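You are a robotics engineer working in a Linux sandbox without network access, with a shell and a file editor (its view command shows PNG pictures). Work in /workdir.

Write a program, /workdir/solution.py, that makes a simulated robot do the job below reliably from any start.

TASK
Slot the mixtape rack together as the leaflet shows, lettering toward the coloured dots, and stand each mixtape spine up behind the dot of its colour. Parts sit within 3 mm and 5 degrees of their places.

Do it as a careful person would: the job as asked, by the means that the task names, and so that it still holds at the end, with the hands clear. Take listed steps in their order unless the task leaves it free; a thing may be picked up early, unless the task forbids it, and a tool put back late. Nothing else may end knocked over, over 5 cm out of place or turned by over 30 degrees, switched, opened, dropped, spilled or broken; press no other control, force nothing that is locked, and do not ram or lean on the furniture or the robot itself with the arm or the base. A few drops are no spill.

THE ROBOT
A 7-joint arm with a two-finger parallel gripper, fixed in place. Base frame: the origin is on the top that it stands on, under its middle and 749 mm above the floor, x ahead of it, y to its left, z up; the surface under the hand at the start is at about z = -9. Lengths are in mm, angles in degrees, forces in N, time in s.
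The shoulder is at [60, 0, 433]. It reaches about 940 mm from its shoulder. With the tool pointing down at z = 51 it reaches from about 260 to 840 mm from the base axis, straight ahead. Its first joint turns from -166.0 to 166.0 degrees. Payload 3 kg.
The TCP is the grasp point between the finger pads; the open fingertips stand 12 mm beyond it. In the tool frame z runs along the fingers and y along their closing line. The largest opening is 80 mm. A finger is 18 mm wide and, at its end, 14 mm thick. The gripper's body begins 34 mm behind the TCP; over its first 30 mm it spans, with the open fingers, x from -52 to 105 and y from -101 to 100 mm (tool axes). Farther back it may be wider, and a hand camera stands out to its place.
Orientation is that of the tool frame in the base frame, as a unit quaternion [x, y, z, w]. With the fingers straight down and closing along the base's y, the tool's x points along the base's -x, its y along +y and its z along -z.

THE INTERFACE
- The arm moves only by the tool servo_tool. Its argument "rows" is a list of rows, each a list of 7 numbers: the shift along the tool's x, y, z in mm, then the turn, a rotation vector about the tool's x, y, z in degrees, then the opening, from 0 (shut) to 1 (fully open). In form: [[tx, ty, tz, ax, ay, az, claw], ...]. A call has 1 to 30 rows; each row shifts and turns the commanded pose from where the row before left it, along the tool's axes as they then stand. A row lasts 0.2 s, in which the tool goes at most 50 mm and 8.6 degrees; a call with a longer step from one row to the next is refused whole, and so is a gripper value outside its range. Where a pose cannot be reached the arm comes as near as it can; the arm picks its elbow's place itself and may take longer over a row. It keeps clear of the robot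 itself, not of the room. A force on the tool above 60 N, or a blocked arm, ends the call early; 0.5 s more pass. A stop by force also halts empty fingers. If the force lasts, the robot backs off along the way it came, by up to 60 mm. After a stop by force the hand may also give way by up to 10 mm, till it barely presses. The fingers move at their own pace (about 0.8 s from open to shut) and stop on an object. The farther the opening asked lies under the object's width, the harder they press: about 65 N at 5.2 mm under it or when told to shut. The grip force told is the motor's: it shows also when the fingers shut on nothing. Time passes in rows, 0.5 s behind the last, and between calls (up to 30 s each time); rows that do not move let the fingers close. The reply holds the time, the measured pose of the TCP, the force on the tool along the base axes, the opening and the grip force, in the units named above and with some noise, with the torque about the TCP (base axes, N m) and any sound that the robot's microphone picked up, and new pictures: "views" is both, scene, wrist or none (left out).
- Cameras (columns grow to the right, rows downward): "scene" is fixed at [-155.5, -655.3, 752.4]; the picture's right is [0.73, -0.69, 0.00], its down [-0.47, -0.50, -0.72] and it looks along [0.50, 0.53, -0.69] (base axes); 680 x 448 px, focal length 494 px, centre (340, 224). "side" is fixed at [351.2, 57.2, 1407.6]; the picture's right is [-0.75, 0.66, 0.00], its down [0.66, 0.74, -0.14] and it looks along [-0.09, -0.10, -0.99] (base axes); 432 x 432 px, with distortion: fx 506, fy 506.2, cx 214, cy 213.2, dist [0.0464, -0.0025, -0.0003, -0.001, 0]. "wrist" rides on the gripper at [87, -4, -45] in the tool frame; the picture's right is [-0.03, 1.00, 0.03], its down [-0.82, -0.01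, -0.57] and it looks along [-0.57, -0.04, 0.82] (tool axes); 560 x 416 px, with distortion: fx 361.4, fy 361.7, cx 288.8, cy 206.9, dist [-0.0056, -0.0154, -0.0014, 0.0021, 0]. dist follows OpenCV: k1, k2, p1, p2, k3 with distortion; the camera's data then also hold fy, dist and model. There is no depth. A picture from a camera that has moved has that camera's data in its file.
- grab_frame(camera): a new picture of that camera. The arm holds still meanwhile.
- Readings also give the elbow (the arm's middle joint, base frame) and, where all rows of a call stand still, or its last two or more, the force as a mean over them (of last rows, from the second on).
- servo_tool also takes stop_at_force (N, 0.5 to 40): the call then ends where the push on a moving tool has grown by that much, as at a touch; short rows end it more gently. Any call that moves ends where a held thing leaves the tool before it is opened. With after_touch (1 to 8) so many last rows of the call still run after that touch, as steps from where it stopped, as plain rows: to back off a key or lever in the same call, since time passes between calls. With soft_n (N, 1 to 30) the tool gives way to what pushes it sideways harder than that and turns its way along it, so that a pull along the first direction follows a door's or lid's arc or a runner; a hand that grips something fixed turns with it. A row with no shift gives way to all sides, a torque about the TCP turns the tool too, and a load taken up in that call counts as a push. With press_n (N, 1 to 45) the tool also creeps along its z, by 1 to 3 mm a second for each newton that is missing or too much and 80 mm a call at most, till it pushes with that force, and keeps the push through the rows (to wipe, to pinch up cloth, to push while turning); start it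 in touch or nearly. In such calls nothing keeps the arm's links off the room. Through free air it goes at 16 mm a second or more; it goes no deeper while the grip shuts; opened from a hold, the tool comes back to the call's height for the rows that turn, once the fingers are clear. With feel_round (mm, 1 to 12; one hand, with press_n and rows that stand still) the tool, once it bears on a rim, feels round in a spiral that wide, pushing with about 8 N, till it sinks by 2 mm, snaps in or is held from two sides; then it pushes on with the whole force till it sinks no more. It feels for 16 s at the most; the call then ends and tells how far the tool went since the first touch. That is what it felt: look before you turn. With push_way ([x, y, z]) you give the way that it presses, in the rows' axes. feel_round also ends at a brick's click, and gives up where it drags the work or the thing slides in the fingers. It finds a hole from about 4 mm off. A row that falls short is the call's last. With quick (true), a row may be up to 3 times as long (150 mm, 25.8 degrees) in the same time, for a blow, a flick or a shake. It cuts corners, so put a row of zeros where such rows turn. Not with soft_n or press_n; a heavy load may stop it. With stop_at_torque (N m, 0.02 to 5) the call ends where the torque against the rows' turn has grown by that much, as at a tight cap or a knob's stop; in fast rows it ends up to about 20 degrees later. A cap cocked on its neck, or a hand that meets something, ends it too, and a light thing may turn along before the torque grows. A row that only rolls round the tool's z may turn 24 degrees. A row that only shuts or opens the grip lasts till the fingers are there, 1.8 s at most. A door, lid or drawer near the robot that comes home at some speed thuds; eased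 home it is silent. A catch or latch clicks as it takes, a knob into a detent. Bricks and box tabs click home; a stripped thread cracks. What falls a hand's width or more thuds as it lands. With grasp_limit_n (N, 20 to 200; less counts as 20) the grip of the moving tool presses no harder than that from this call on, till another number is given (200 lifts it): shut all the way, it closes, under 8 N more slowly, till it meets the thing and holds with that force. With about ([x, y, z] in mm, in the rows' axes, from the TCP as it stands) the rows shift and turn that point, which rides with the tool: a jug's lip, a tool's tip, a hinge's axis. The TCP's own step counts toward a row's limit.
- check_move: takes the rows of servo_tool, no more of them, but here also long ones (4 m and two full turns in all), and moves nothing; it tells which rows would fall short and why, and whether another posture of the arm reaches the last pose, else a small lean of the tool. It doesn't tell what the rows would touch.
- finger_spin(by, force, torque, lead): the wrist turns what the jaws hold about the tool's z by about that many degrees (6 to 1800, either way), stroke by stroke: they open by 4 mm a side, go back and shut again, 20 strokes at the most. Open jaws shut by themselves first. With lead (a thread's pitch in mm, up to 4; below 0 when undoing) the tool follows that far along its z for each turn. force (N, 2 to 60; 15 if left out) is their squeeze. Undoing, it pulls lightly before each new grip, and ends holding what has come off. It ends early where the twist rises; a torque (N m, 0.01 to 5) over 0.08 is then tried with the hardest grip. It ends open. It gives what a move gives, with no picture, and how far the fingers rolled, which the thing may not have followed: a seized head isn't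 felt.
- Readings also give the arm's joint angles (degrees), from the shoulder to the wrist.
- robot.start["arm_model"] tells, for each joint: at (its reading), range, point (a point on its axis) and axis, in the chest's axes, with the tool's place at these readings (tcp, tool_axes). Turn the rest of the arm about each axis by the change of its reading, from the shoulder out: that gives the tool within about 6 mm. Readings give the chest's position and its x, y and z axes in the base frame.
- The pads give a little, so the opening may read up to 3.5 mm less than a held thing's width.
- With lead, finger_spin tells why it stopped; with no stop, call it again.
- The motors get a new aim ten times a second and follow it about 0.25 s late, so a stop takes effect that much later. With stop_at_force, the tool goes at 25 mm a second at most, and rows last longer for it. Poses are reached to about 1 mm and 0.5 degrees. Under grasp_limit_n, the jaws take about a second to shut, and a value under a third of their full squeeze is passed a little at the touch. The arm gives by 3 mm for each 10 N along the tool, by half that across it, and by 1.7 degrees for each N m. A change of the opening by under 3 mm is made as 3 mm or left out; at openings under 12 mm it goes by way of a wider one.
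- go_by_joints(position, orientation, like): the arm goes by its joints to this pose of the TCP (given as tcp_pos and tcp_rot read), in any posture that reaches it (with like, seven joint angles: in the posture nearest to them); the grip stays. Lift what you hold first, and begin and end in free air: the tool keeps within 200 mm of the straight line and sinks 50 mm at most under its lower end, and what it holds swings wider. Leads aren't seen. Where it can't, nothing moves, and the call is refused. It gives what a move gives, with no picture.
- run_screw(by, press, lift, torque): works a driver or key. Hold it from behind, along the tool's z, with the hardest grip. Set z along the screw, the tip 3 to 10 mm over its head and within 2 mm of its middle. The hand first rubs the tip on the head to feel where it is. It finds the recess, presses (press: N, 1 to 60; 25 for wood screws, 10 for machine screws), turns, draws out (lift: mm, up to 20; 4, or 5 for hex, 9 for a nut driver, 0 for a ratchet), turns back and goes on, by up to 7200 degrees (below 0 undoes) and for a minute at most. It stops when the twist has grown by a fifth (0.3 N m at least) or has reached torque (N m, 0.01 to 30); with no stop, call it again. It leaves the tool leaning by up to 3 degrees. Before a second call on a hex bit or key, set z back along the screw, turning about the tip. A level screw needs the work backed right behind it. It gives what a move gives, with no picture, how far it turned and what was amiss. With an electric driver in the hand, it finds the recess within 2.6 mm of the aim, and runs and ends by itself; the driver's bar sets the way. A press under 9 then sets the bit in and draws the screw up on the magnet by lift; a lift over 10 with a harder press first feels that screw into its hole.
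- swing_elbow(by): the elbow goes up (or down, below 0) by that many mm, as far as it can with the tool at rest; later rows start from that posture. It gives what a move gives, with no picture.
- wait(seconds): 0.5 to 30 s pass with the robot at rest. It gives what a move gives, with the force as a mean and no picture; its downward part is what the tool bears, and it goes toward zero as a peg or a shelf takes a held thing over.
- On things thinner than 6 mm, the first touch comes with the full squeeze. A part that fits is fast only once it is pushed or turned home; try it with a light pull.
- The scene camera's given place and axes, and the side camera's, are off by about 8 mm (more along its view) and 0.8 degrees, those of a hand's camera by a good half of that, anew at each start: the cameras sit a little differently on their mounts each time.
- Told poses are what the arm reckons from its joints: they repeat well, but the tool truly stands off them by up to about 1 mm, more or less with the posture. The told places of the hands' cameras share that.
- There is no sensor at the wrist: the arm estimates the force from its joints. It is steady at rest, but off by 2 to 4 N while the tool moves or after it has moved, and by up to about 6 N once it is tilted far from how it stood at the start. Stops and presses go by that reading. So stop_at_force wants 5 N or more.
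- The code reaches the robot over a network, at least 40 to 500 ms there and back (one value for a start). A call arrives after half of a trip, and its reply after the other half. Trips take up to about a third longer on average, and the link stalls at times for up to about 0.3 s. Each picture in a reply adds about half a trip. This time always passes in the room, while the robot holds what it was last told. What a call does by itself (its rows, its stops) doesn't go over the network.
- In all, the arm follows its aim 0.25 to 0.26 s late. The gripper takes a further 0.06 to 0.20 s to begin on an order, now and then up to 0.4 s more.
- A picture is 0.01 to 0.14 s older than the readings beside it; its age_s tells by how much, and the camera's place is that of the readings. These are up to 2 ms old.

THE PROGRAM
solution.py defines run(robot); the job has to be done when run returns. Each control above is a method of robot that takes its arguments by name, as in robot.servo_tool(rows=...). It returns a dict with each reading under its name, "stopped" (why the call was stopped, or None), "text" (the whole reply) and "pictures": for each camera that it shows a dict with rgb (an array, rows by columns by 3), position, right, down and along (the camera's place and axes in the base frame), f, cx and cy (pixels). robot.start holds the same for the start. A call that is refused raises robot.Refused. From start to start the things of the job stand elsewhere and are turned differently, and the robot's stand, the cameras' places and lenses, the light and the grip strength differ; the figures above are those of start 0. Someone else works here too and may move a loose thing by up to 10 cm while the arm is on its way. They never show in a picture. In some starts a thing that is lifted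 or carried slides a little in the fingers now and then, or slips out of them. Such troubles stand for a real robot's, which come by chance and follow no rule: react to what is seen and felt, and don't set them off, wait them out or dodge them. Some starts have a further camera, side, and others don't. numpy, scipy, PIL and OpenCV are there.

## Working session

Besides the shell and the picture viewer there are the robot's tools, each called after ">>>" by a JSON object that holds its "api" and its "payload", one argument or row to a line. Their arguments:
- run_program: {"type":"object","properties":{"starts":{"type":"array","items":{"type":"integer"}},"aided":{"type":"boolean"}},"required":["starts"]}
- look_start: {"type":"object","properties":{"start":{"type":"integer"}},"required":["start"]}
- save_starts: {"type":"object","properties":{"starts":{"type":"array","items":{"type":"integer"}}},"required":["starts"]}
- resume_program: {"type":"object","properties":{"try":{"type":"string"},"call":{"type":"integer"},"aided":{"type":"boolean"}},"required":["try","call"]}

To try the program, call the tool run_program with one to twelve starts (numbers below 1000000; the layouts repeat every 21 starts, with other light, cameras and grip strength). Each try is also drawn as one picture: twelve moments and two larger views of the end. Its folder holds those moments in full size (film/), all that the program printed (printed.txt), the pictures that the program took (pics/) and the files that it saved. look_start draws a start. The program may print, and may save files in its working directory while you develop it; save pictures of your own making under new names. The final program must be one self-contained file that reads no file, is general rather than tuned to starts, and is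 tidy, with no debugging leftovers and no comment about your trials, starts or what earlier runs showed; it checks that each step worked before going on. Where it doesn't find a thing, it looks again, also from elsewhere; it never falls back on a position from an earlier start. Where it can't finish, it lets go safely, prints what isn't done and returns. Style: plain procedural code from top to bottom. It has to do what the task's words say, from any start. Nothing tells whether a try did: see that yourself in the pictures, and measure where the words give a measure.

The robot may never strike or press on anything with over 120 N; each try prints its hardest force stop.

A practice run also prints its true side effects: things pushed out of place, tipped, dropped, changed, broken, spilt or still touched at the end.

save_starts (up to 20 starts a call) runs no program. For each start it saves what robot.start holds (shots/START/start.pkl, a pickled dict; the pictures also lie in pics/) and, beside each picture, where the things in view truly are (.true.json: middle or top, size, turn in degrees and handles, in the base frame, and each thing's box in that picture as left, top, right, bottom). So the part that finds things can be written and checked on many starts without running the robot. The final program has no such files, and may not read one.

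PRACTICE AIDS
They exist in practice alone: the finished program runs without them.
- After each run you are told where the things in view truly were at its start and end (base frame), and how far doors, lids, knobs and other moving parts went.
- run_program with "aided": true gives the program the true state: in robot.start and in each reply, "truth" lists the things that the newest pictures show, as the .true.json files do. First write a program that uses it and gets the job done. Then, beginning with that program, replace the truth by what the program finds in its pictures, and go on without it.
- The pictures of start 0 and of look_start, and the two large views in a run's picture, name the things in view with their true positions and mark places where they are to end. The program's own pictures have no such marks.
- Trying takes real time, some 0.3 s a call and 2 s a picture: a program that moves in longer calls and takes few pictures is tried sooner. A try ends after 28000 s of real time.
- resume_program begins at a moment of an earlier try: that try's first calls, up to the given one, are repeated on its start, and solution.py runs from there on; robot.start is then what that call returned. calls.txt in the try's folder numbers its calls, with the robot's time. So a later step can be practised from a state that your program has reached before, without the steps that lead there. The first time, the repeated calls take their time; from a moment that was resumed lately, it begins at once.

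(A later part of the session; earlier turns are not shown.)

```bash
cd /workdir && cat src/c_fit.py src/d_find.py
```

```text
# ---------------------------------------------------------------- pictures

def told_camera(picture):
    pose = shift(*picture["position"])
    pose[:3, :3] = Rotation.from_matrix(np.array([picture["right"], picture["down"], picture["along"]]).T).as_matrix()
    return pose


def told_tool(reply):
    pose = shift(*reply["tcp_pos"])
    pose[:3, :3] = Rotation.from_quat(reply["tcp_rot"]).as_matrix()
    return pose


def view_of(picture):
    image = np.asarray(picture["rgb"], np.float32)
    smooth = cv2.GaussianBlur(image, (0, 0), 0.6)
    return {"image": smooth, "camera": told_camera(picture), "dist": picture.get("dist", [0] * 5),
            "focal": np.array([picture["f"], picture.get("fy", picture["f"])]),
            "centre": np.array([picture["cx"], picture["cy"]]) - 0.5,
            "grain": np.median(np.linalg.norm(np.diff(smooth, axis=1), axis=2))}


def wrist_view(world, picture, width):
    view = view_of(picture)
    view.update(tool=view["camera"] @ inverse(world["told_mount"]), slack=np.eye(4), width=width)
    view["camera"] = view["tool"] @ world["mount"]
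    return view


def pixels(view, points):
    """Pixels of points that are given in the camera's frame."""
    depth = np.maximum(points[..., 2], 1e-3)
    x, y = points[..., 0] / depth, points[..., 1] / depth
    k1, k2, p1, p2, k3 = view["dist"]
    a, b = np.clip(x, -1.2, 1.2), np.clip(y, -0.9, 0.9)
    r = a * a + b * b
    gain = 1 + r * (k1 + r * (k2 + r * k3))
    bent = np.stack([x * gain + 2 * p1 * a * b + p2 * (r + 2 * a * a),
                     y * gain + 2 * p2 * a * b + p1 * (r + 2 * b * b)], -1)
    return np.clip(bent * view["focal"] + view["centre"], -9999, 9999)


def project(view, points):
    return pixels(view, moved(inverse(view["camera"]), points))


def in_picture(view, spots, border=2):
    rows, columns = view["image"].shape[:2]
    return np.all((spots >= border) & (spots <= np.array([columns, rows]) - 1 - border), -1)


def colours_at(view, spots):
    """Colours at a two-dimensional array of pixels."""
    return cv2.remap(view["image"], spots.astype(np.float32), None, cv2.INTER_LINEAR, borderMode=cv2.BORDER_REPLICATE)


def rays(view, spots):
    flat = (np.asarray(spots, float).reshape(-1, 1, 2) - view["centre"]) / view["focal"]
    flat = cv2.undistortPoints(flat, np.eye(3), np.array(view["dist"], float)).reshape(-1, 2)
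    return unit(np.c_[flat, np.ones(len(flat))] @ view["camera"][:3, :3].T)


def on_level(view, spots, z):
    """Where the rays through these pixels meet the level z."""
    eye, ways = view["camera"][:3, 3], rays(view, spots)
    return eye + ways * ((z - eye[2]) / np.minimum(ways[:, 2:], -1e-3))


# ---------------------------------------------------------------- fitting shapes to the edges in pictures

# How far a pose may be off, along and about its own axes.
ARM_SLACK = np.array([0.5, 0.5, 0.5, 0.08, 0.08, 0.08])
MOUNT_SPREAD = np.array([4, 4, 6, 0.7, 0.7, 0.7])


def placed(world, thing, view):
    """What takes a thing's shape to its place and size at the time of a picture."""
    pose = view["tool"] @ view["slack"] @ thing["pose"] if thing.get("held") else thing["pose"]
    return pose @ np.diag([world["scale"]] * 3 + [1])


def blocked(part, pose, eye, points):
    """Which points a prism hides from the eye."""
    back = inverse(pose @ part["frame"])
    eye, points = moved(back, [eye]), moved(back, points)
    ways = points - 0.5 * unit(points - eye) - eye + 1e-7
    low, high = np.r_[part["from"].min(0), -part["half"]], np.r_[part["from"].max(0), part["half"]]
    enter = np.maximum(np.minimum((low - eye) / ways, (high - eye) / ways).max(1), 0)
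    leave = np.minimum(np.maximum((low - eye) / ways, (high - eye) / ways).min(1), 1)
    hidden = leave > enter + 2e-5
    if hidden.any():
        start = (eye + ways * (enter[:, None] + 1e-5))[hidden, None, :2]
        way = (ways * (leave - enter)[:, None])[hidden, None, :2]
        a, b = part["from"] - start, part["to"] - start
        side_a, side_b = (way[..., 0] * c[..., 1] - way[..., 1] * c[..., 0] for c in (a, b))
        crossing = (side_a > 0) != (side_b > 0)
        where = (a[..., 0] * b[..., 1] - a[..., 1] * b[..., 0]) / np.where(crossing, side_b - side_a, 1)
        crossing &= where > 0
        hidden[hidden] = (crossing.sum(1) % 2 == 1) | (crossing & (where < 1)).any(1)
    return hidden


def visible(world, view, points, things):
    """Which points lie in the picture, hidden neither by these things nor by the robot."""
    screens = [(part, placed(world, thing, view)) for thing in things for part in thing["form"]["prisms"]]
    screens += [(prism(pose, half[2] + 3, rectangle(-half[0] - 3, half[0] + 3, -half[1] - 3, half[1] + 3)), np.eye(4))
                for pose, half in STAND]
    if "tool" in view:
        finger = np.array([(0.3, 14), (16, 14), (17, -4), (31, -24), (31, -40), (0.3, -40)]) + [view["width"] / 2, 0]
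        screens += [(prism(ACROSS, 12, finger * [side, 1]), view["tool"] @ view["slack"]) for side in (-1, 1)]
    seen = in_picture(view, project(view, points), 4)
    for part, pose in screens:
        if seen.any():
            seen[seen] = ~blocked(part, pose, view["camera"][:3, 3], points[seen])
    return seen


def edge_hits(world, view, thing, things, reach):
    """For the points on a thing's edges that should be seen, the edge in the picture within `reach` pixels."""
    form, pose = thing["form"], placed(world, thing, view)
    index = np.flatnonzero(visible(world, view, moved(pose, form["points"]), things))
    spots = project(view, moved(pose, form["points"][index]))
    steps = project(view, moved(pose, form["points"][index] + form["tangents"][index])) - spots
    long_enough = np.linalg.norm(steps, axis=1) > 0.35
    index, spots, steps = index[long_enough], spots[long_enough], steps[long_enough]
    if len(index) < 6:
        return None
    tangents = unit(steps)
    normals = tangents[:, ::-1] * [1, -1]

    # The search stops half way to the next edge of the same thing.
    near = cKDTree(spots).query(spots, min(24, len(index)))[1]
    gaps = spots[near] - spots[:, None]
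    beside = np.einsum("nkc,nc->nk", gaps, normals)
    rival = ((form["edge"][index][near] != form["edge"][index][:, None])
             & (abs(np.einsum("nkc,nc->nk", tangents[near], tangents)) > 0.9)
             & (abs(np.einsum("nkc,nc->nk", gaps, tangents)) < 1.8 * np.linalg.norm(steps, axis=1)[:, None]))
    upper = np.where(rival & (beside >= 0), beside, 99).min(1)
    lower = np.where(rival & (beside < 0), beside, -99).max(1)

    offsets = np.arange(-reach - 1, reach + 1.1, 0.5)
    line = spots[:, None] + offsets[:, None] * normals[:, None]
    profile = sum(colours_at(view, line + step * tangents[:, None]) for step in (-1.5, 0, 1.5)) / 3
    slope = np.linalg.norm(profile[:, 2:] - profile[:, :-2], axis=2)
    before, here, after, offsets = slope[:, :-2], slope[:, 1:-1], slope[:, 2:], offsets[2:-2]
    floor = 0.8 + 1.1 * view["grain"]
    peak = (here >= before) & (here > after) & (here > floor)
    own = (offsets <= upper[:, None] / 2 + 0.3) & (offsets >= lower[:, None] / 2 - 0.3)
    merit = (peak & own) * np.sqrt(here) * np.exp(-(offsets / reach) ** 2)
    rows, best = np.arange(len(index)), merit.argmax(1)
    found = merit[rows, best] > 0
    a, b, c = before[rows, best], here[rows, best], after[rows, best]
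    miss = offsets[best] + 0.25 * (c - a) / np.maximum(2 * b - a - c, 1e-6)
    crowding = np.clip((np.minimum(upper, -lower) - 1.5) / 3, 0.15, 1)
    weights = form["weights"][index] * crowding * b * b / (b * b + 9 * floor * floor)
    return {"view": view, "thing": thing, "index": index[found], "normals": normals[found], "weights": weights[found],
            "spots": (spots + miss[:, None] * normals)[found], "expected": index,
            "confirmed": (peak & (abs(offsets) <= 1.1)).any(1)}


def misses_and_slopes(world, hit):
    """How far the shape lies off the edges found, and how that changes with mount, scale, arm slack and pose."""
    view, thing = hit["view"], hit["thing"]
    held = thing.get("held", False)
    own = thing["form"]["points"][hit["index"]] * world["scale"]
    to_tool = thing["pose"] if held else inverse(view["tool"] @ view["slack"]) @ thing["pose"]
    in_tool = moved(to_tool, own)
    in_camera = moved(inverse(world["mount"]), in_tool)
    misses = ((pixels(view, in_camera) - hit["spots"]) * hit["normals"]).sum(1)
    pull = hit["normals"] * view["focal"] / in_camera[:, 2:]
    by_camera = np.c_[pull, -(pull * in_camera[:, :2]).sum(1) / in_camera[:, 2]]
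    by_tool = by_camera @ world["mount"][:3, :3].T
    by_own = by_tool @ to_tool[:3, :3]
    mount, slack, pose = (np.c_[g, np.radians(np.cross(p, g))]
                          for p, g in ((in_camera, -by_camera), (in_tool, -by_tool), (own - thing["pivot"][:3, 3], by_own)))
    slopes = np.c_[mount, (own * by_own).sum(1) / world["scale"], slack * (not held), pose]
    return misses, slopes, np.hypot(0.35, 0.1 * np.linalg.norm(pull, axis=1))


def adjust(world, views, things, hits, reach, calibrate):
    """Moves the things, within their "spread" about their "prior", till their edges lie on those found."""
    first_thing = 7 + 6 * len(views)
    slack = ARM_SLACK if len(views) > 1 else ARM_SLACK * 1e-3
    spread = np.concatenate([np.r_[MOUNT_SPREAD, 0.05] * (1 if calibrate else 1e-5)]
                            + [slack] * len(views) + [thing["spread"] for thing in things])
    for _ in range(3):
        strain = np.concatenate([np.r_[six_of(inverse(world["told_mount"]) @ world["mount"]), 0] * calibrate]
                                + [six_of(view["slack"]) for view in views]
                                + [six_of(inverse(thing["prior"]) @ thing["pose"] @ thing["pivot"]) for thing in things])
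        matrix, vector = np.diag(spread ** -2.0), strain / spread ** 2
        for v, t, hit in hits:
            misses, slopes, noise = misses_and_slopes(world, hit)
            weights = hit["weights"] / noise ** 2 / (1 + (misses / np.maximum(1.5 * noise, reach / 3)) ** 2)
            columns = np.r_[0:7, 7 + 6 * v:13 + 6 * v, first_thing + 6 * t:first_thing + 6 * t + 6]
            matrix[np.ix_(columns, columns)] += slopes.T @ (slopes * weights[:, None])
            vector[columns] += slopes.T @ (misses * weights)
        step = -np.linalg.solve(matrix, vector)
        if calibrate:
            world["mount"] = world["mount"] @ pose_of(step[:6])
            world["scale"] += step[6]
        for view, six in zip(views, step[7:first_thing].reshape(-1, 6)):
            view["slack"] = view["slack"] @ pose_of(six)
            view["camera"] = view["tool"] @ view["slack"] @ world["mount"]
        for thing, six in zip(things, step[first_thing:].reshape(-1, 6)):
            thing["pose"] = thing["pose"] @ thing["pivot"] @ pose_of(six) @ inverse(thing["pivot"])


def all_hits(world, views, things, others, reach):
    hits = [(v, t, edge_hits(world, view, thing, things + others, reach))
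            for v, view in enumerate(views) for t, thing in enumerate(things)]
    return [entry for entry in hits if entry[2]]


def fit(world, views, things, others=(), reaches=(10, 6, 4, 2.5, 2), calibrate=False):
    """Fits things to pictures. Each gets a "match": the share of its edges that the pictures confirm."""
    for reach in reaches:
        hits = all_hits(world, views, things, list(others), reach)
        adjust(world, views, things, hits, reach, calibrate)
    for t, thing in enumerate(things):
        weights = [(thing["form"]["weights"][hit["expected"]], hit["confirmed"]) for _, k, hit in hits if k == t]
        thing["shown"] = sum(w.sum() for w, _ in weights)
        thing["match"] = sum(w[good].sum() for w, good in weights) / max(thing["shown"], 5)
    return hits


def guess(kind, pose, spread, held=False):
    """A thing to be fitted. A held one has its pose in the tool's frame, and turns about the point that is gripped."""
    pivot = shift(*inverse(pose)[:3, 3] * held)
    return {"kind": kind, "form": SHAPES[kind], "pose": pose, "held": held, "pivot": pivot, "prior": pose @ pivot,
            "spread": np.array(spread, float)}


# ---------------------------------------------------------------- finding things

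COUNT = {"divider": len(SLOTS), "sign": 1, "rail": 1, "tape": len(BAYS)}
STANDING_SPREAD = {kind: (6, 6, 0.7, 0.15 if kind == "tape" else 2, 0.3, 3) for kind in COUNT}
SEATED_SPREAD = {kind: (2, 1, 0.3, 0.7, 0.3, 1) if kind == "tape" else (2, 2, 2, 2, 1.5, 1.5) for kind in COUNT}
FALLEN_SPREAD = (6, 6, 6, 6, 6, 6)
BASE_SPREAD = (20, 20, 40, 0.15, 0.15, 3)
RACK_SPREAD = (2, 2, 0.7, 0.1, 0.1, 0.7)


def flat_picture(view, frame, xs, ys):
    """The picture as it lies on a grid in a frame's xy plane, and where the picture covers that grid."""
    spots = project(view, moved(frame, np.stack([*np.meshgrid(xs, ys), np.zeros((len(ys), len(xs)))], -1)))
    return colours_at(view, spots), in_picture(view, spots)


def base_pattern(scale, step):
    """The base from above: light wood with dark ribs, on a darker ground."""
    x, y = np.meshgrid(np.arange(-96, 96) + 0.5, np.arange(-204, 204) + 0.5)
    x, y = abs(x) / scale, y / scale
    rib = (x < 40) & (abs(y) < 172) & (abs(y[..., None] - np.array(BAYS)).min(-1) > 9)
    pattern = np.where((x < 80) & (abs(y) < 185), np.where(rib, 0.3, 1.0), 0.45).astype(np.float32)
    return cv2.resize(pattern, None, fx=1 / step, fy=1 / step, interpolation=cv2.INTER_AREA)


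def base_candidates(view, middle, radius, headings, scales, step):
    """Poses round `middle` at which the picture looks like the base, as (likeness, pose, scale), the best first."""
    grid = np.arange(-radius, radius, step) + step / 2
    patterns = [base_pattern(scale, step) for scale in scales]
    found = []
    for angle in headings:
        frame = shift(*middle) @ turn(z=angle)
        colours, covered = flat_picture(view, frame @ shift(z=BASE_TOP + 3), grid, grid)
        wood = np.sqrt(np.maximum(colours @ np.float32([1, 0.5, -0.7]), 0))
        wood[~covered] = wood[covered].mean() if covered.any() else 0
        wood[::2, ::2] += 1
        for scale, pattern in zip(scales, patterns):
            _, likeness, _, corner = cv2.minMaxLoc(cv2.matchTemplate(wood, pattern, cv2.TM_CCOEFF_NORMED))
            place = np.add(corner, np.divide(pattern.shape[::-1], 2)) * step - radius
            found.append((likeness, frame @ shift(*place), scale))
    return sorted(found, key=lambda entry: -entry[0])


def trace(views):
    """Adds to each view its straight lines and, for each of twelve directions, a map of where edges run that way."""
    for view in [view for view in views if "edges" not in view]:
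        bright = 16 * np.sqrt(view["image"])
        dx, dy = (cv2.Sobel(cv2.GaussianBlur(bright, (0, 0), 0.6), cv2.CV_32F, *order) for order in ((1, 0), (0, 1)))
        floor = 6 + 1.5 * np.median(np.hypot(dx, dy).max(2))
        edges = cv2.Canny(np.int16(8 * dx), np.int16(8 * dy), 8 * floor, 12 * floor, L2gradient=True) > 0
        doubled = np.angle(((dx + 1j * dy) ** 2).sum(2))
        maps = []
        for direction in range(12):
            fitting = edges & (np.cos(doubled + np.pi - direction * np.pi / 6) > 0.8)
            near = np.exp(-(cv2.distanceTransform(np.uint8(~fitting), cv2.DIST_L2, 3) / 1.8) ** 2)
            maps.append(near - cv2.blur(near, (41, 41)))
        lines = [cv2.createLineSegmentDetector().detect(np.uint8(np.minimum(bright[..., k], 255)))[0] for k in range(3)]
        lines = [found.reshape(-1, 2, 2) for found in lines if found is not None]
        view.update(edges=np.array(maps), lines=np.concatenate([np.zeros((1, 2, 2))] + lines))


def support(view, poses, points, tangents):
    """How well edges in a picture bear out these points at each of the poses, and which lie in the picture."""
    spots = project(view, moved(poses, points))
    steps = project(view, moved(poses, points + tangents)) - spots
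    inside = in_picture(view, spots)
    direction = np.round(np.arctan2(steps[..., 1], steps[..., 0]) * 12 / np.pi).astype(int) % 12
    spots = np.round(spots * inside[..., None]).astype(int)
    return view["edges"][direction, spots[..., 1], spots[..., 0]] * inside, inside


def top_lines(world, views, kind):
    """Poses, right but for a shift along the part, that put a part's top edge on a line which the pictures agree on."""
    length, thickness, height = size_of(world, kind)
    ends = np.concatenate([on_level(view, view["lines"], world["level"] + height).reshape(-1, 2, 3) for view in views])
    ends = np.concatenate([ends, ends[:, ::-1]])
    spans = np.linalg.norm(ends[:, 1] - ends[:, 0], axis=1)
    usable = (spans > 35) & (spans < length + 25)
    ends, spans = ends[usable], spans[usable]
    poses = np.tile(np.eye(4), (len(ends), 1, 1))
    poses[:, :3, :3] = about(2, np.arctan2(*(ends[:, 1] - ends[:, 0]).T[1::-1]))
    poses[:, :3, 3] = ends.mean(1)
    poses = poses @ shift(0, thickness / 2, -height)
    points = np.array([(x, y, height) for x in np.linspace(-40, 40, 11) for y in (-thickness / 2, thickness / 2)])
    good, inside = np.sum([support(view, poses, points, [1, 0, 0]) for view in views], (0, 3))
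    chosen = []
    for number in np.argsort(-good / (inside + 20) * spans ** 0.1):
        near = [six_of(inverse(poses[other]) @ poses[number]) for other in chosen
                if np.linalg.norm(poses[other, :2, 3] - poses[number, :2, 3]) < length / 3]
        if not any(abs(six[1]) < 2 and abs((six[5] + 90) % 180 - 90) < 2 for six in near):
            chosen.append(number)
        if len(chosen) == 20 + 3 * COUNT[kind]:
            break
    return [(poses[number], abs(length - spans[number]) / 2 + 6) for number in chosen]


def few_points(world, kind, count):
    """About so many of the points on a part's edges, and the edges' directions there."""
    form = SHAPES[kind]
    index = np.flatnonzero(np.diff(np.floor(np.cumsum(form["weights"]) * count / form["weights"].sum()), prepend=0))
    return form["points"][index] * world["scale"], form["tangents"][index]


def part_candidates(world, views, kind):
    """Places at which a part of this kind seems to stand, as (likeness, part)."""
    form, found = SHAPES[kind], []
    points, tangents = few_points(world, kind, 1.5 * form["weights"].sum())
    for pose, play in top_lines(world, views, kind):
        poses = pose @ np.array([shift(x=x) for x in np.arange(-play, play, 1.5)])
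        good = inside = np.zeros(len(poses))
        for view in views:
            seen = ~blocked(form["prisms"][0], placed(world, {"pose": pose}, view), view["camera"][:3, 3], moved(pose, points))
            more_good, more_inside = support(view, poses, points[seen], tangents[seen])
            good, inside = good + more_good.sum(1), inside + more_inside.sum(1)
        likeness = good / (inside + len(points) / 2)
        found.append((likeness.max(), guess(kind, poses[likeness.argmax()], STANDING_SPREAD[kind])))
    return found


def find_parts(world, views, least):
    """Adds to the known things those of the missing parts that the pictures show standing."""
    trace(views)
    found = [entry for kind in COUNT if missing(world, kind) for entry in part_candidates(world, views, kind)]
    for likeness, part in sorted(found, key=lambda entry: -entry[0]):
        others = [bounds(world, thing) for thing in world["things"] if not thing["held"]]
        if likeness > 0.12 and missing(world, part["kind"]) and box_gap([np.eye(4)], [bounds(world, part)], others)[0] > -2:
            fit(world, views, [part], world["things"], reaches=(4, 2.5, 2))
            log("cand", part["kind"], round(likeness, 2), round(part["match"], 2), round(part["shown"]), six_of(part["pose"]))  #dev
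            if part["match"] > least:
                world["things"].append(part)


def lines_in_space(world, views, middle):
    """Straight edges near a point on which the pictures agree and which belong to no known thing, as pairs of ends."""
    sights = [rays(view, view["lines"][np.linalg.norm(np.diff(view["lines"], axis=1)[:, 0], axis=1) > 22]).reshape(-1, 2, 3)
              for view in views]
    found = [np.zeros((0, 2, 3))]
    for (one, ways), (other, others) in itertools.permutations(zip(views, sights), 2):
        eye, other_eye = one["camera"][:3, 3], other["camera"][:3, 3]
        planes = unit(np.cross(others[:, 0], others[:, 1]))
        depths = (planes @ (other_eye - eye))[:, None] / (np.einsum("nkc,mc->nmk", ways, planes) + 1e-9)
        ends = eye + ways[:, None] * depths[..., None]
        near = np.all((abs(ends - [*middle[:2], world["level"] + 75]) < [230, 230, 95]), (2, 3))
        ends, others = ends[near], others[near.nonzero()[1]]
        seen = unit(ends - other_eye)
        off = np.minimum(*(np.linalg.norm(seen - others[:, order], axis=2).sum(1) for order in ([0, 1], [1, 0])))
        found.append(ends[off < 0.7 * np.linalg.norm(seen[:, 0] - seen[:, 1], axis=1)])
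    ends = np.concatenate(found)
    spans = ends[:, 1] - ends[:, 0]
    points = ends[:, :1] + spans[:, None] * np.linspace(0.08, 0.92, 10)[:, None]
    good, inside = np.sum([support(view, np.eye(4), points, unit(spans)[:, None]) for view in views], (0, 3))
    known = cKDTree(np.concatenate([moved(placed(world, thing, None), thing["form"]["points"]) for thing in world["things"]]))
    merit = (good - 12) / (inside + 10) * np.linalg.norm(spans, axis=1) ** 0.3 * (np.median(known.query(points)[0], 1) > 2.5)
    chosen = []
    while len(chosen) < 120 and merit.max(initial=0) > 0:
        best = merit.argmax()
        chosen.append(ends[best])
        beside = np.linalg.norm(np.cross(ends - ends[best, 0], unit(spans[best])), axis=2).max(1)
        merit[(beside < 4) & (np.linalg.norm((ends - ends[best]).mean(1), axis=1) < 25)] = 0
    return chosen


def poses_along(world, kind, ends):
    """Poses that put one of a part's long edges on a line in space, from either end, turned any way about that line."""
    outline, length = SHAPES[kind]["prisms"][0], np.linalg.norm(ends[1] - ends[0])
    line = shift(*ends.mean(0))
    line[:3, :3] = Rotation.align_vectors([ends[1] - ends[0]], [[1, 0, 0]])[0].as_matrix()
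    rolls = line @ np.array([turn(z=flip) @ turn(x=roll) for flip in (0, 180) for roll in range(0, 360, 4)])
    poses = [np.zeros((0, 4, 4))]
    for start, end in zip(outline["from"] * world["scale"], outline["to"] * world["scale"]):
        spare = np.linalg.norm(end - start) - length
        if np.linalg.norm(end - start) > 30 and spare > -15:
            edge = (outline["frame"] @ shift(*(start + end) / 2, outline["half"] * world["scale"])
                    @ turn(z=np.degrees(np.arctan2(*(end - start)[::-1]))))
            poses += [rolls @ shift(x=x) @ inverse(edge) for x in ((1 - spare / 2, spare / 2 - 1) if abs(spare) > 6 else (0,))]
    return np.concatenate(poses)


def find_fallen(world, views, kind, middle):
    """Adds to the known things a part of this kind that lies anyhow near a point, if the pictures show one."""
    points, tangents = few_points(world, kind, 40)
    found = []
    for ends in lines_in_space(world, views, middle):
        poses = poses_along(world, kind, ends)
        poses = poses[moved(poses, points)[..., 2].min(1) > world["level"] - 20]
        if len(poses):
            good, inside = np.sum([support(view, poses, points, tangents) for view in views], (0, 3))
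            likeness = good / (inside + len(points))
            found.append((likeness.max(), guess(kind, poses[likeness.argmax()], FALLEN_SPREAD)))
    others = [bounds(world, thing) for thing in world["things"] if thing["kind"] == "tape"] + STAND
    parts = [part for _, part in sorted(found, key=lambda entry: -entry[0])
             if box_gap([np.eye(4)], [bounds(world, part)], others)[0] > -6][:10]
    for part in parts:
        fit(world, [dict(view) for view in views], [part], world["things"], reaches=(8, 5, 3, 2, 2))
        log("cand fallen", kind, round(part["match"], 2), round(part["shown"]), bounds(world, part)[0][:3, 3], tilt(part["pose"]))  #dev
    best = max(parts, key=lambda part: part["shown"] * (part["match"] - 0.55), default=None)
    if best and best["match"] > 0.68 and best["shown"] > 30:
        world["things"].append(dict(best, fallen=True))


def missing(world, kind):
    return COUNT[kind] - sum(thing["kind"] == kind for thing in world["things"])
```

```bash
cd /workdir && cat src/e_arm.py src/f_move.py
```

```text
# ---------------------------------------------------------------- the arm and what it must keep clear of

def box(x0, x1, y0, y1, z0, z1):
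    low, high = np.array([x0, y0, z0], float), np.array([x1, y1, z1], float)
    return shift(*(low + high) / 2), (high - low) / 2


SHOULDER, UPPER_ARM, FOREARM, WRIST = np.array([(60, 0, 433), (82.5, 0, 316), (-82.5, 0, 384), (-88, 0, 207)])
JOINT_RANGE = np.array([(-164, 164), (-99, 99), (-164, 164), (30, 174), (-164, 164), (-33, 125), (-209, 119)], float)
STAND = [box(-195, 150, -130, 215, 70, 100), box(-95, 132, -80, 80, 100, 240), box(-190, -135, 145, 200, 100, 1000)]
HAND = [box(-27, 27, -102, 102, -60, -34), box(-32, 32, -102, 102, -105, -60), box(-45, 45, -92, 92, -150, -105),
        box(-53, -25, -19, 19, -95, -51), box(62, 116, -22, 22, -85, -38), box(25, 70, -10, 10, -100, -62)]
# Balls round the links: the link's number, the middle in the link's frame, the radius.
BALLS = np.array([(1, 0, -75, 0, 58), (1, 0, -25, 0, 60), (1, 0, -30, -70, 60), (1, 0, 0, -120, 60), (1, 0, 0, -170, 60),
                  (2, 0, 25, 0, 60), (2, 0, 75, 0, 58), (2, 0, 30, 70, 60), (2, 0, 0, 120, 58), (2, 0, 0, 170, 58),
                  (3, 0, 0, 230, 58), (3, 82, 55, 316, 56), (4, 0, -55, 0, 56), (4, -80, 0, 80, 58),
                  (5, 0, 0, -230, 56), (5, 0, 45, -170, 48), (5, 0, 85, -110, 36), (5, 0, 90, -55, 38),
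                  (5, 0, 82, 0, 50), (5, 0, 35, 0, 50), (6, 0, -5, 0, 50), (6, -88, 0, -35, 48), (6, -88, 0, 25, 48)], float)
TRUNK, FAR_LINKS = BALLS[:, 0] <= 2, BALLS[:, 0] >= 5


def about(axis, angles):
    """Rotation matrices about y (axis 1) or z (axis 2) for angles in radians."""
    angles = np.asarray(angles, float)
    i, j = (axis + 1) % 3, (axis + 2) % 3
    matrix = np.zeros(angles.shape + (3, 3))
    matrix[..., axis, axis] = 1
    matrix[..., i, i] = matrix[..., j, j] = np.cos(angles)
    matrix[..., j, i], matrix[..., i, j] = np.sin(angles), -np.sin(angles)
    return matrix


def arm_at(postures):
    """The tool's poses and the balls' middles for rows of joint angles."""
    angles = np.radians(np.atleast_2d(postures))
    rotation, origin = np.eye(3), np.tile(SHOULDER, (len(angles), 1))
    balls = np.zeros((len(angles), len(BALLS), 3))
    for joint, offset in enumerate((None, None, UPPER_ARM, FOREARM, None, WRIST, None)):
        rotation = rotation @ about(2 - joint % 2, angles[:, joint])
        own = BALLS[:, 0] == joint + 1
        balls[:, own] = origin[:, None] + BALLS[own, 1:4] @ rotation.transpose(0, 2, 1)
        if offset is not None:
            origin = origin + rotation @ offset
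    tools = np.tile(np.eye(4), (len(angles), 1, 1))
    tools[:, :3, :3], tools[:, :3, 3] = rotation, origin
    return tools, balls


def postures_for(tool, step=3.0):
    """Rows of joint angles that bring the tool to a pose, one for each `step` of the last joint and each branch."""
    q7 = np.radians(np.repeat(np.arange(*JOINT_RANGE[6], step), 4))
    wrist_branch, shoulder_branch = np.tile([1, 1, -1, -1], len(q7) // 4), np.tile([1, -1], len(q7) // 2)
    sixth = tool[:3, :3] @ about(2, -q7)
    span = np.einsum("nij,ni->nj", sixth, tool[:3, 3] - sixth @ WRIST - SHOULDER)
    upper, fore = np.linalg.norm(UPPER_ARM), np.linalg.norm(FOREARM)
    with np.errstate(invalid="ignore"):
        q4 = (np.arccos(((span ** 2).sum(1) - upper ** 2 - fore ** 2) / (2 * upper * fore))
              + np.arccos(UPPER_ARM @ FOREARM / upper / fore))
        in_fourth = about(1, -q4) @ UPPER_ARM + FOREARM
        q6 = (wrist_branch * np.arccos(in_fourth[:, 2] / np.hypot(span[:, 0], span[:, 2]))
              - np.arctan2(span[:, 0], span[:, 2]))
        in_fifth = np.einsum("nij,nj->ni", about(1, q6), span)
        q5 = np.arctan2(0, in_fourth[:, 0]) - np.arctan2(in_fifth[:, 1], in_fifth[:, 0])
        third = sixth @ about(1, -q6) @ about(2, -q5) @ about(1, -q4)
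        q2 = shoulder_branch * np.arccos(third[:, 2, 2])
        q1 = np.arctan2(shoulder_branch * third[:, 1, 2], shoulder_branch * third[:, 0, 2])
        q3 = np.arctan2(shoulder_branch * third[:, 2, 1], -shoulder_branch * third[:, 2, 0])
        postures = (np.degrees(np.c_[q1, q2, q3, q4, q5, q6, q7]) - JOINT_RANGE[:, 0]) % 360 + JOINT_RANGE[:, 0]
        return postures[np.all((postures > JOINT_RANGE[:, 0] + 2) & (postures < JOINT_RANGE[:, 1] - 2), 1)]


def stacked(boxes):
    return np.array([pose for pose, _ in boxes]), np.array([half for _, half in boxes])


def box_gap(carriers, carried, boxes):
    """For each carrier pose, the least gap between the boxes that it carries and the fixed boxes."""
    (own, own_half), (fixed, fixed_half) = stacked(carried), stacked(boxes)
    relative = inverse(np.asarray(carriers)[:, None] @ own)[:, :, None] @ fixed
    other = np.swapaxes(relative[..., :3, :3], -1, -2)
    crossed = np.cross(np.eye(3)[:, None], other[..., None, :, :]).reshape(other.shape[:-2] + (9, 3))
    axes = np.concatenate([np.broadcast_to(np.eye(3), other.shape), other, unit(crossed + 1e-6)], -2)
    gaps = (abs(axes @ relative[..., :3, 3:]) - abs(axes) @ own_half[:, None, :, None]
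            - abs(axes @ relative[..., :3, :3]) @ fixed_half[:, :, None])
    return gaps.max((3, 4)).min((1, 2))


def ball_gap(middles, radii, boxes):
    poses, halves = stacked(boxes)
    beyond = abs(moved(inverse(poses), middles[:, None])) - halves[:, None]
    return (np.linalg.norm(np.maximum(beyond, 0), axis=-1) - radii).min((1, 2))


def arm_gap(postures, boxes, carried):
    """For each posture, the least gap of the links to the boxes, the stand, each other and what the tool carries."""
    tools, balls = arm_at(postures)
    radii = BALLS[:, 4]
    between = np.linalg.norm(balls[:, TRUNK, None] - balls[:, None, FAR_LINKS], axis=-1)
    return np.min([ball_gap(balls[:, ~TRUNK], radii[~TRUNK], boxes + STAND),
                   ball_gap(moved(inverse(tools), balls[:, TRUNK]), radii[TRUNK], carried),
                   (between - radii[TRUNK, None] - radii[FAR_LINKS]).min((1, 2))], 0)


def awkwardness(postures):
    """Least with the elbow up and all joints far from their ends."""
    room = np.minimum(postures - JOINT_RANGE[:, 0], JOINT_RANGE[:, 1] - postures)
    q2, q3 = np.radians(postures[:, 1:3]).T
    return (3 * (np.maximum(1 - room / [25, 25, 25, 12, 25, 25, 25], 0) ** 2).sum(1) + 2 * (np.sin(q2) * np.sin(q3)) ** 2
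            + (postures[:, 2] / 110) ** 2 + (postures[:, 4] / 110) ** 2 + 6 * (abs(postures[:, 4]) > 90))


# ---------------------------------------------------------------- moving

TRAVEL_HEIGHT = 135


class Trouble(Exception):
    """A step did not work."""


def size_of(world, kind):
    return 2 * SHAPES[kind]["half"] * world["scale"]


def bounds(world, thing):
    half = size_of(world, thing["kind"]) / 2
    return thing["pose"] @ shift(z=half[2]), half


def fingers(width):
    return [box(-9, 9, -width / 2 - 14, width / 2 + 14, -8, 12), box(-11, 11, -width / 2 - 26, width / 2 + 26, -34, -16)]


def carried_boxes(world):
    return HAND + fingers(world["opening"]) + [bounds(world, thing) for thing in world["things"] if thing["held"]]


def obstacles(world, but=None):
    """Boxes round the things, the table, and the whole strip behind the kit in which the leaflet leans."""
    boxes = [bounds(world, thing) for thing in world["things"] if thing is not but and not thing["held"]]
    boxes.append(box(-2000, 2000, -2000, 2000, -500, world["floor"]))
    if "kit" in world:
        pose, half = box(0, 150, -600, 600, 0, 335)
        boxes.append((world["kit"] @ shift(x=172) @ turn(y=30) @ pose, half))
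    return boxes


def note(world, reply, aim):
    """Keeps a reply, and the pose from which the next rows count."""
    tool = told_tool(reply)
    distance, angle = apart(aim, tool)
    world.update(reply=reply, tool=tool, posture=np.array(reply["joint angles"]),
                 aim=aim if distance < 1.5 and angle < 0.8 and not reply["stopped"] else tool)


def rows_to(start, goal, opening, pace):
    six = six_of(inverse(start) @ goal)
    count = int(max(1, np.ceil(np.linalg.norm(six[:3]) / pace), np.ceil(np.linalg.norm(six[3:]) / min(pace / 2, 7))))
    return [[*(turn(*-six[3:] * row / count)[:3, :3] @ six[:3] / count).tolist(), *(six[3:] / count).tolist(),
             float(opening) / 80] for row in range(count)]


def slide(robot, world, *legs, **options):
    """Straight moves, each leg a (pose, mm a row). Tells whether the last pose was reached."""
    rows, goal = [], world["aim"]
    for pose, pace in legs:
        rows += rows_to(goal, pose, world["opening"], pace)
        goal = pose
    for first in range(0, len(rows), 30):
        reply = robot.servo_tool(rows=rows[first:first + 30], **options)
        if reply["stopped"] or "out of reach" in reply["text"]:
            break
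    note(world, reply, goal)
    distance, angle = apart(goal, world["tool"])
    return not reply["stopped"] and distance < 4 and angle < 2.5


def set_opening(robot, world, opening):
    world["opening"] = opening
    note(world, robot.servo_tool(rows=[[0, 0, 0, 0, 0, 0, float(opening) / 80]] * 2), world["aim"])
    return world["reply"]["gripper_width"]


def posture_chain(world, tools, carried):
    """The handiest clear postures in which the arm follows these poses, as far as it can, and what they cost."""
    boxes, chains, costs = obstacles(world), None, None
    for tool in tools:
        postures = postures_for(tool)
        if not len(postures):
            break
        gaps = arm_gap(postures, boxes, carried)
        own = awkwardness(postures) + 6 * np.maximum(1 - gaps / 40, 0) ** 2 + np.where(gaps < 3, np.inf, 0)
        if chains is None:
            longer, totals = postures[:, None], own + np.linalg.norm(postures - world["posture"], axis=1) / 600
        else:
            steps = abs(postures[:, None] - chains[:, -1]).max(2)
            ways = costs + np.where(steps < 30, (steps / 8) ** 2, np.inf)
            longer, totals = np.concatenate([chains[ways.argmin(1)], postures[:, None]], 1), own + ways.min(1)
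        if totals.min() == np.inf:
            break
        chains, costs = longer, totals
    if chains is None:
        return np.inf, []
    return costs.min() / chains.shape[1] + 3 * (len(tools) - chains.shape[1]), chains[costs.argmin()]


def way_is_clear(world, start, goal, height):
    """Whether the arm keeps its distance from everything while its joints run straight to another posture."""
    postures = np.linspace(start, goal, int(abs(goal - start).max() / 4) + 5)
    tools, boxes, carried = arm_at(postures)[0], obstacles(world), carried_boxes(world)
    gone = np.r_[0, np.cumsum(np.linalg.norm(np.diff(tools[:, :3, 3], axis=0), axis=1))]
    lean = np.degrees(np.arccos(np.clip(-tools[:, 2, 2], -1, 1)))
    gaps = np.minimum(box_gap(tools, carried, boxes + STAND), arm_gap(postures, boxes, carried))
    above = box_gap(tools, carried, [box(-2000, 2000, -2000, 2000, -2000, world["floor"])])
    return lean.max() < max(lean[0], lean[-1]) + 25 and all(
        np.all(room >= np.minimum(wanted, np.minimum(room[0] + rise * gone, room[-1] + rise * (gone[-1] - gone)) - 3))
        for room, wanted, rise in ((gaps, 25, 0.08), (above, height - 15, 0.5)))


def route(world, goal, height, scattered=0):
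    """Postures that lead clear of everything to the goal posture, or None. Scattered ones widen the search."""
    if way_is_clear(world, world["posture"], goal, height):
        return [goal]
    nodes, carried = [world["posture"], goal], carried_boxes(world)
    ends = arm_at(nodes)[0]
    middle = ends.mean(0)[:3, 3]
    for posture, tool in zip(nodes[:2], ends):
        outward = unit((tool[:3, 3] - SHOULDER) * [1, 1, 0])
        for rise, out, along in itertools.product((30, 90, 180, 300), (-70, 0, 70, 160), (0, 1)):
            options = postures_for(shift(*outward * out + (middle - tool[:3, 3]) * along + [0, 0, rise]) @ tool, 6.0)
            if len(options):
                nodes.append(options[(np.linalg.norm(options - posture, axis=1) + 30 * awkwardness(options)).argmin()])
    between = np.linspace(*nodes[:2], scattered) + np.random.default_rng(0).normal(0, 18, (scattered, 7))
    nodes = np.concatenate([nodes, np.clip(between, JOINT_RANGE[:, 0] + 3, JOINT_RANGE[:, 1] - 3)])
    gaps = np.minimum(box_gap(arm_at(nodes)[0], carried, obstacles(world) + STAND), arm_gap(nodes, obstacles(world), carried))
    nodes = nodes[(gaps > 25) | (np.arange(len(nodes)) < 2)]
    lengths = np.linalg.norm(nodes[:, None] - nodes, axis=2) + 30
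    for _ in range(500):
        distances, towards = dijkstra(lengths, indices=1, return_predecessors=True)
        if distances[0] > 1e5:
            break
        path = [0]
        while path[-1] != 1:
            path.append(towards[path[-1]])
        bad = next(((a, b) for a, b in zip(path, path[1:]) if not way_is_clear(world, nodes[a], nodes[b], height)), None)
        if bad is None:
            return list(nodes[path[1:]])
        lengths[bad] = lengths[bad[::-1]] = 1e6
    return None


def travel(robot, world, goal):
    """Goes through free air to a posture."""
    postures = route(world, goal, world["headroom"]) or route(world, goal, 0) or route(world, goal, 0, 60)
    if postures is None:
        raise Trouble("there is no clear way for the arm")
    while postures:
        tool = arm_at(postures[0])[0][0]
        try:
            note(world, robot.go_by_joints(position=tool[:3, 3].tolist(), like=postures[0].tolist(),
                                           orientation=Rotation.from_matrix(tool[:3, :3]).as_quat().tolist()), tool)
        except robot.Refused as refusal:
            log("  refused", world["posture"], postures[0], refusal)  #dev
            if abs(postures[0] - world["posture"]).max() < 12 or len(postures) > 12:
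                raise Trouble(f"the arm refused a move ({refusal})") from None
            postures.insert(0, (world["posture"] + postures[0]) / 2)
            continue
        if abs(postures[0] - world["posture"]).max() > 15: log("  other posture", world["posture"], postures[0])  #dev
        if world["reply"]["stopped"]:
            raise Trouble(f"the arm was stopped on its way ({world['reply']['stopped']})")
        postures.pop(0)


def snap(robot, world):
    return wrist_view(world, robot.grab_frame(camera="wrist")["pictures"]["wrist"], world["reply"]["gripper_width"])


def look(robot, world, target, distance, bearing, slant):
    """A picture of a point from a handy pose near this distance, compass bearing and slant, or None."""
    choices, carried = [], carried_boxes(world)
    changes = itertools.product((0, -20, 20, -45, 45, -90, 90, 180), (0, -12, 12, 25), (0, -40, 50, 120))
    for price, swing, tip, back in sorted((abs(s) / 25 + abs(t) / 15 + abs(b) / 50, s, t, b) for s, t, b in changes):
        if choices and price > min(cost for cost, _ in choices):
            break
        camera = (shift(*target) @ turn(z=bearing + swing + 90) @ turn(x=180 - slant - tip) @ shift(z=-distance - back))
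        tool = camera @ inverse(world["told_mount"])
        if box_gap([tool], carried, obstacles(world) + STAND)[0] > 25:
            cost, postures = posture_chain(world, [tool], carried)
            choices += [(cost + price, posture) for posture in postures]
    for _, posture in sorted(choices, key=lambda choice: choice[0])[:4]:
        try:
            travel(robot, world, posture)
        except Trouble:
            if world["reply"]["stopped"]:
                raise
            continue
        return snap(robot, world)
    return None
```

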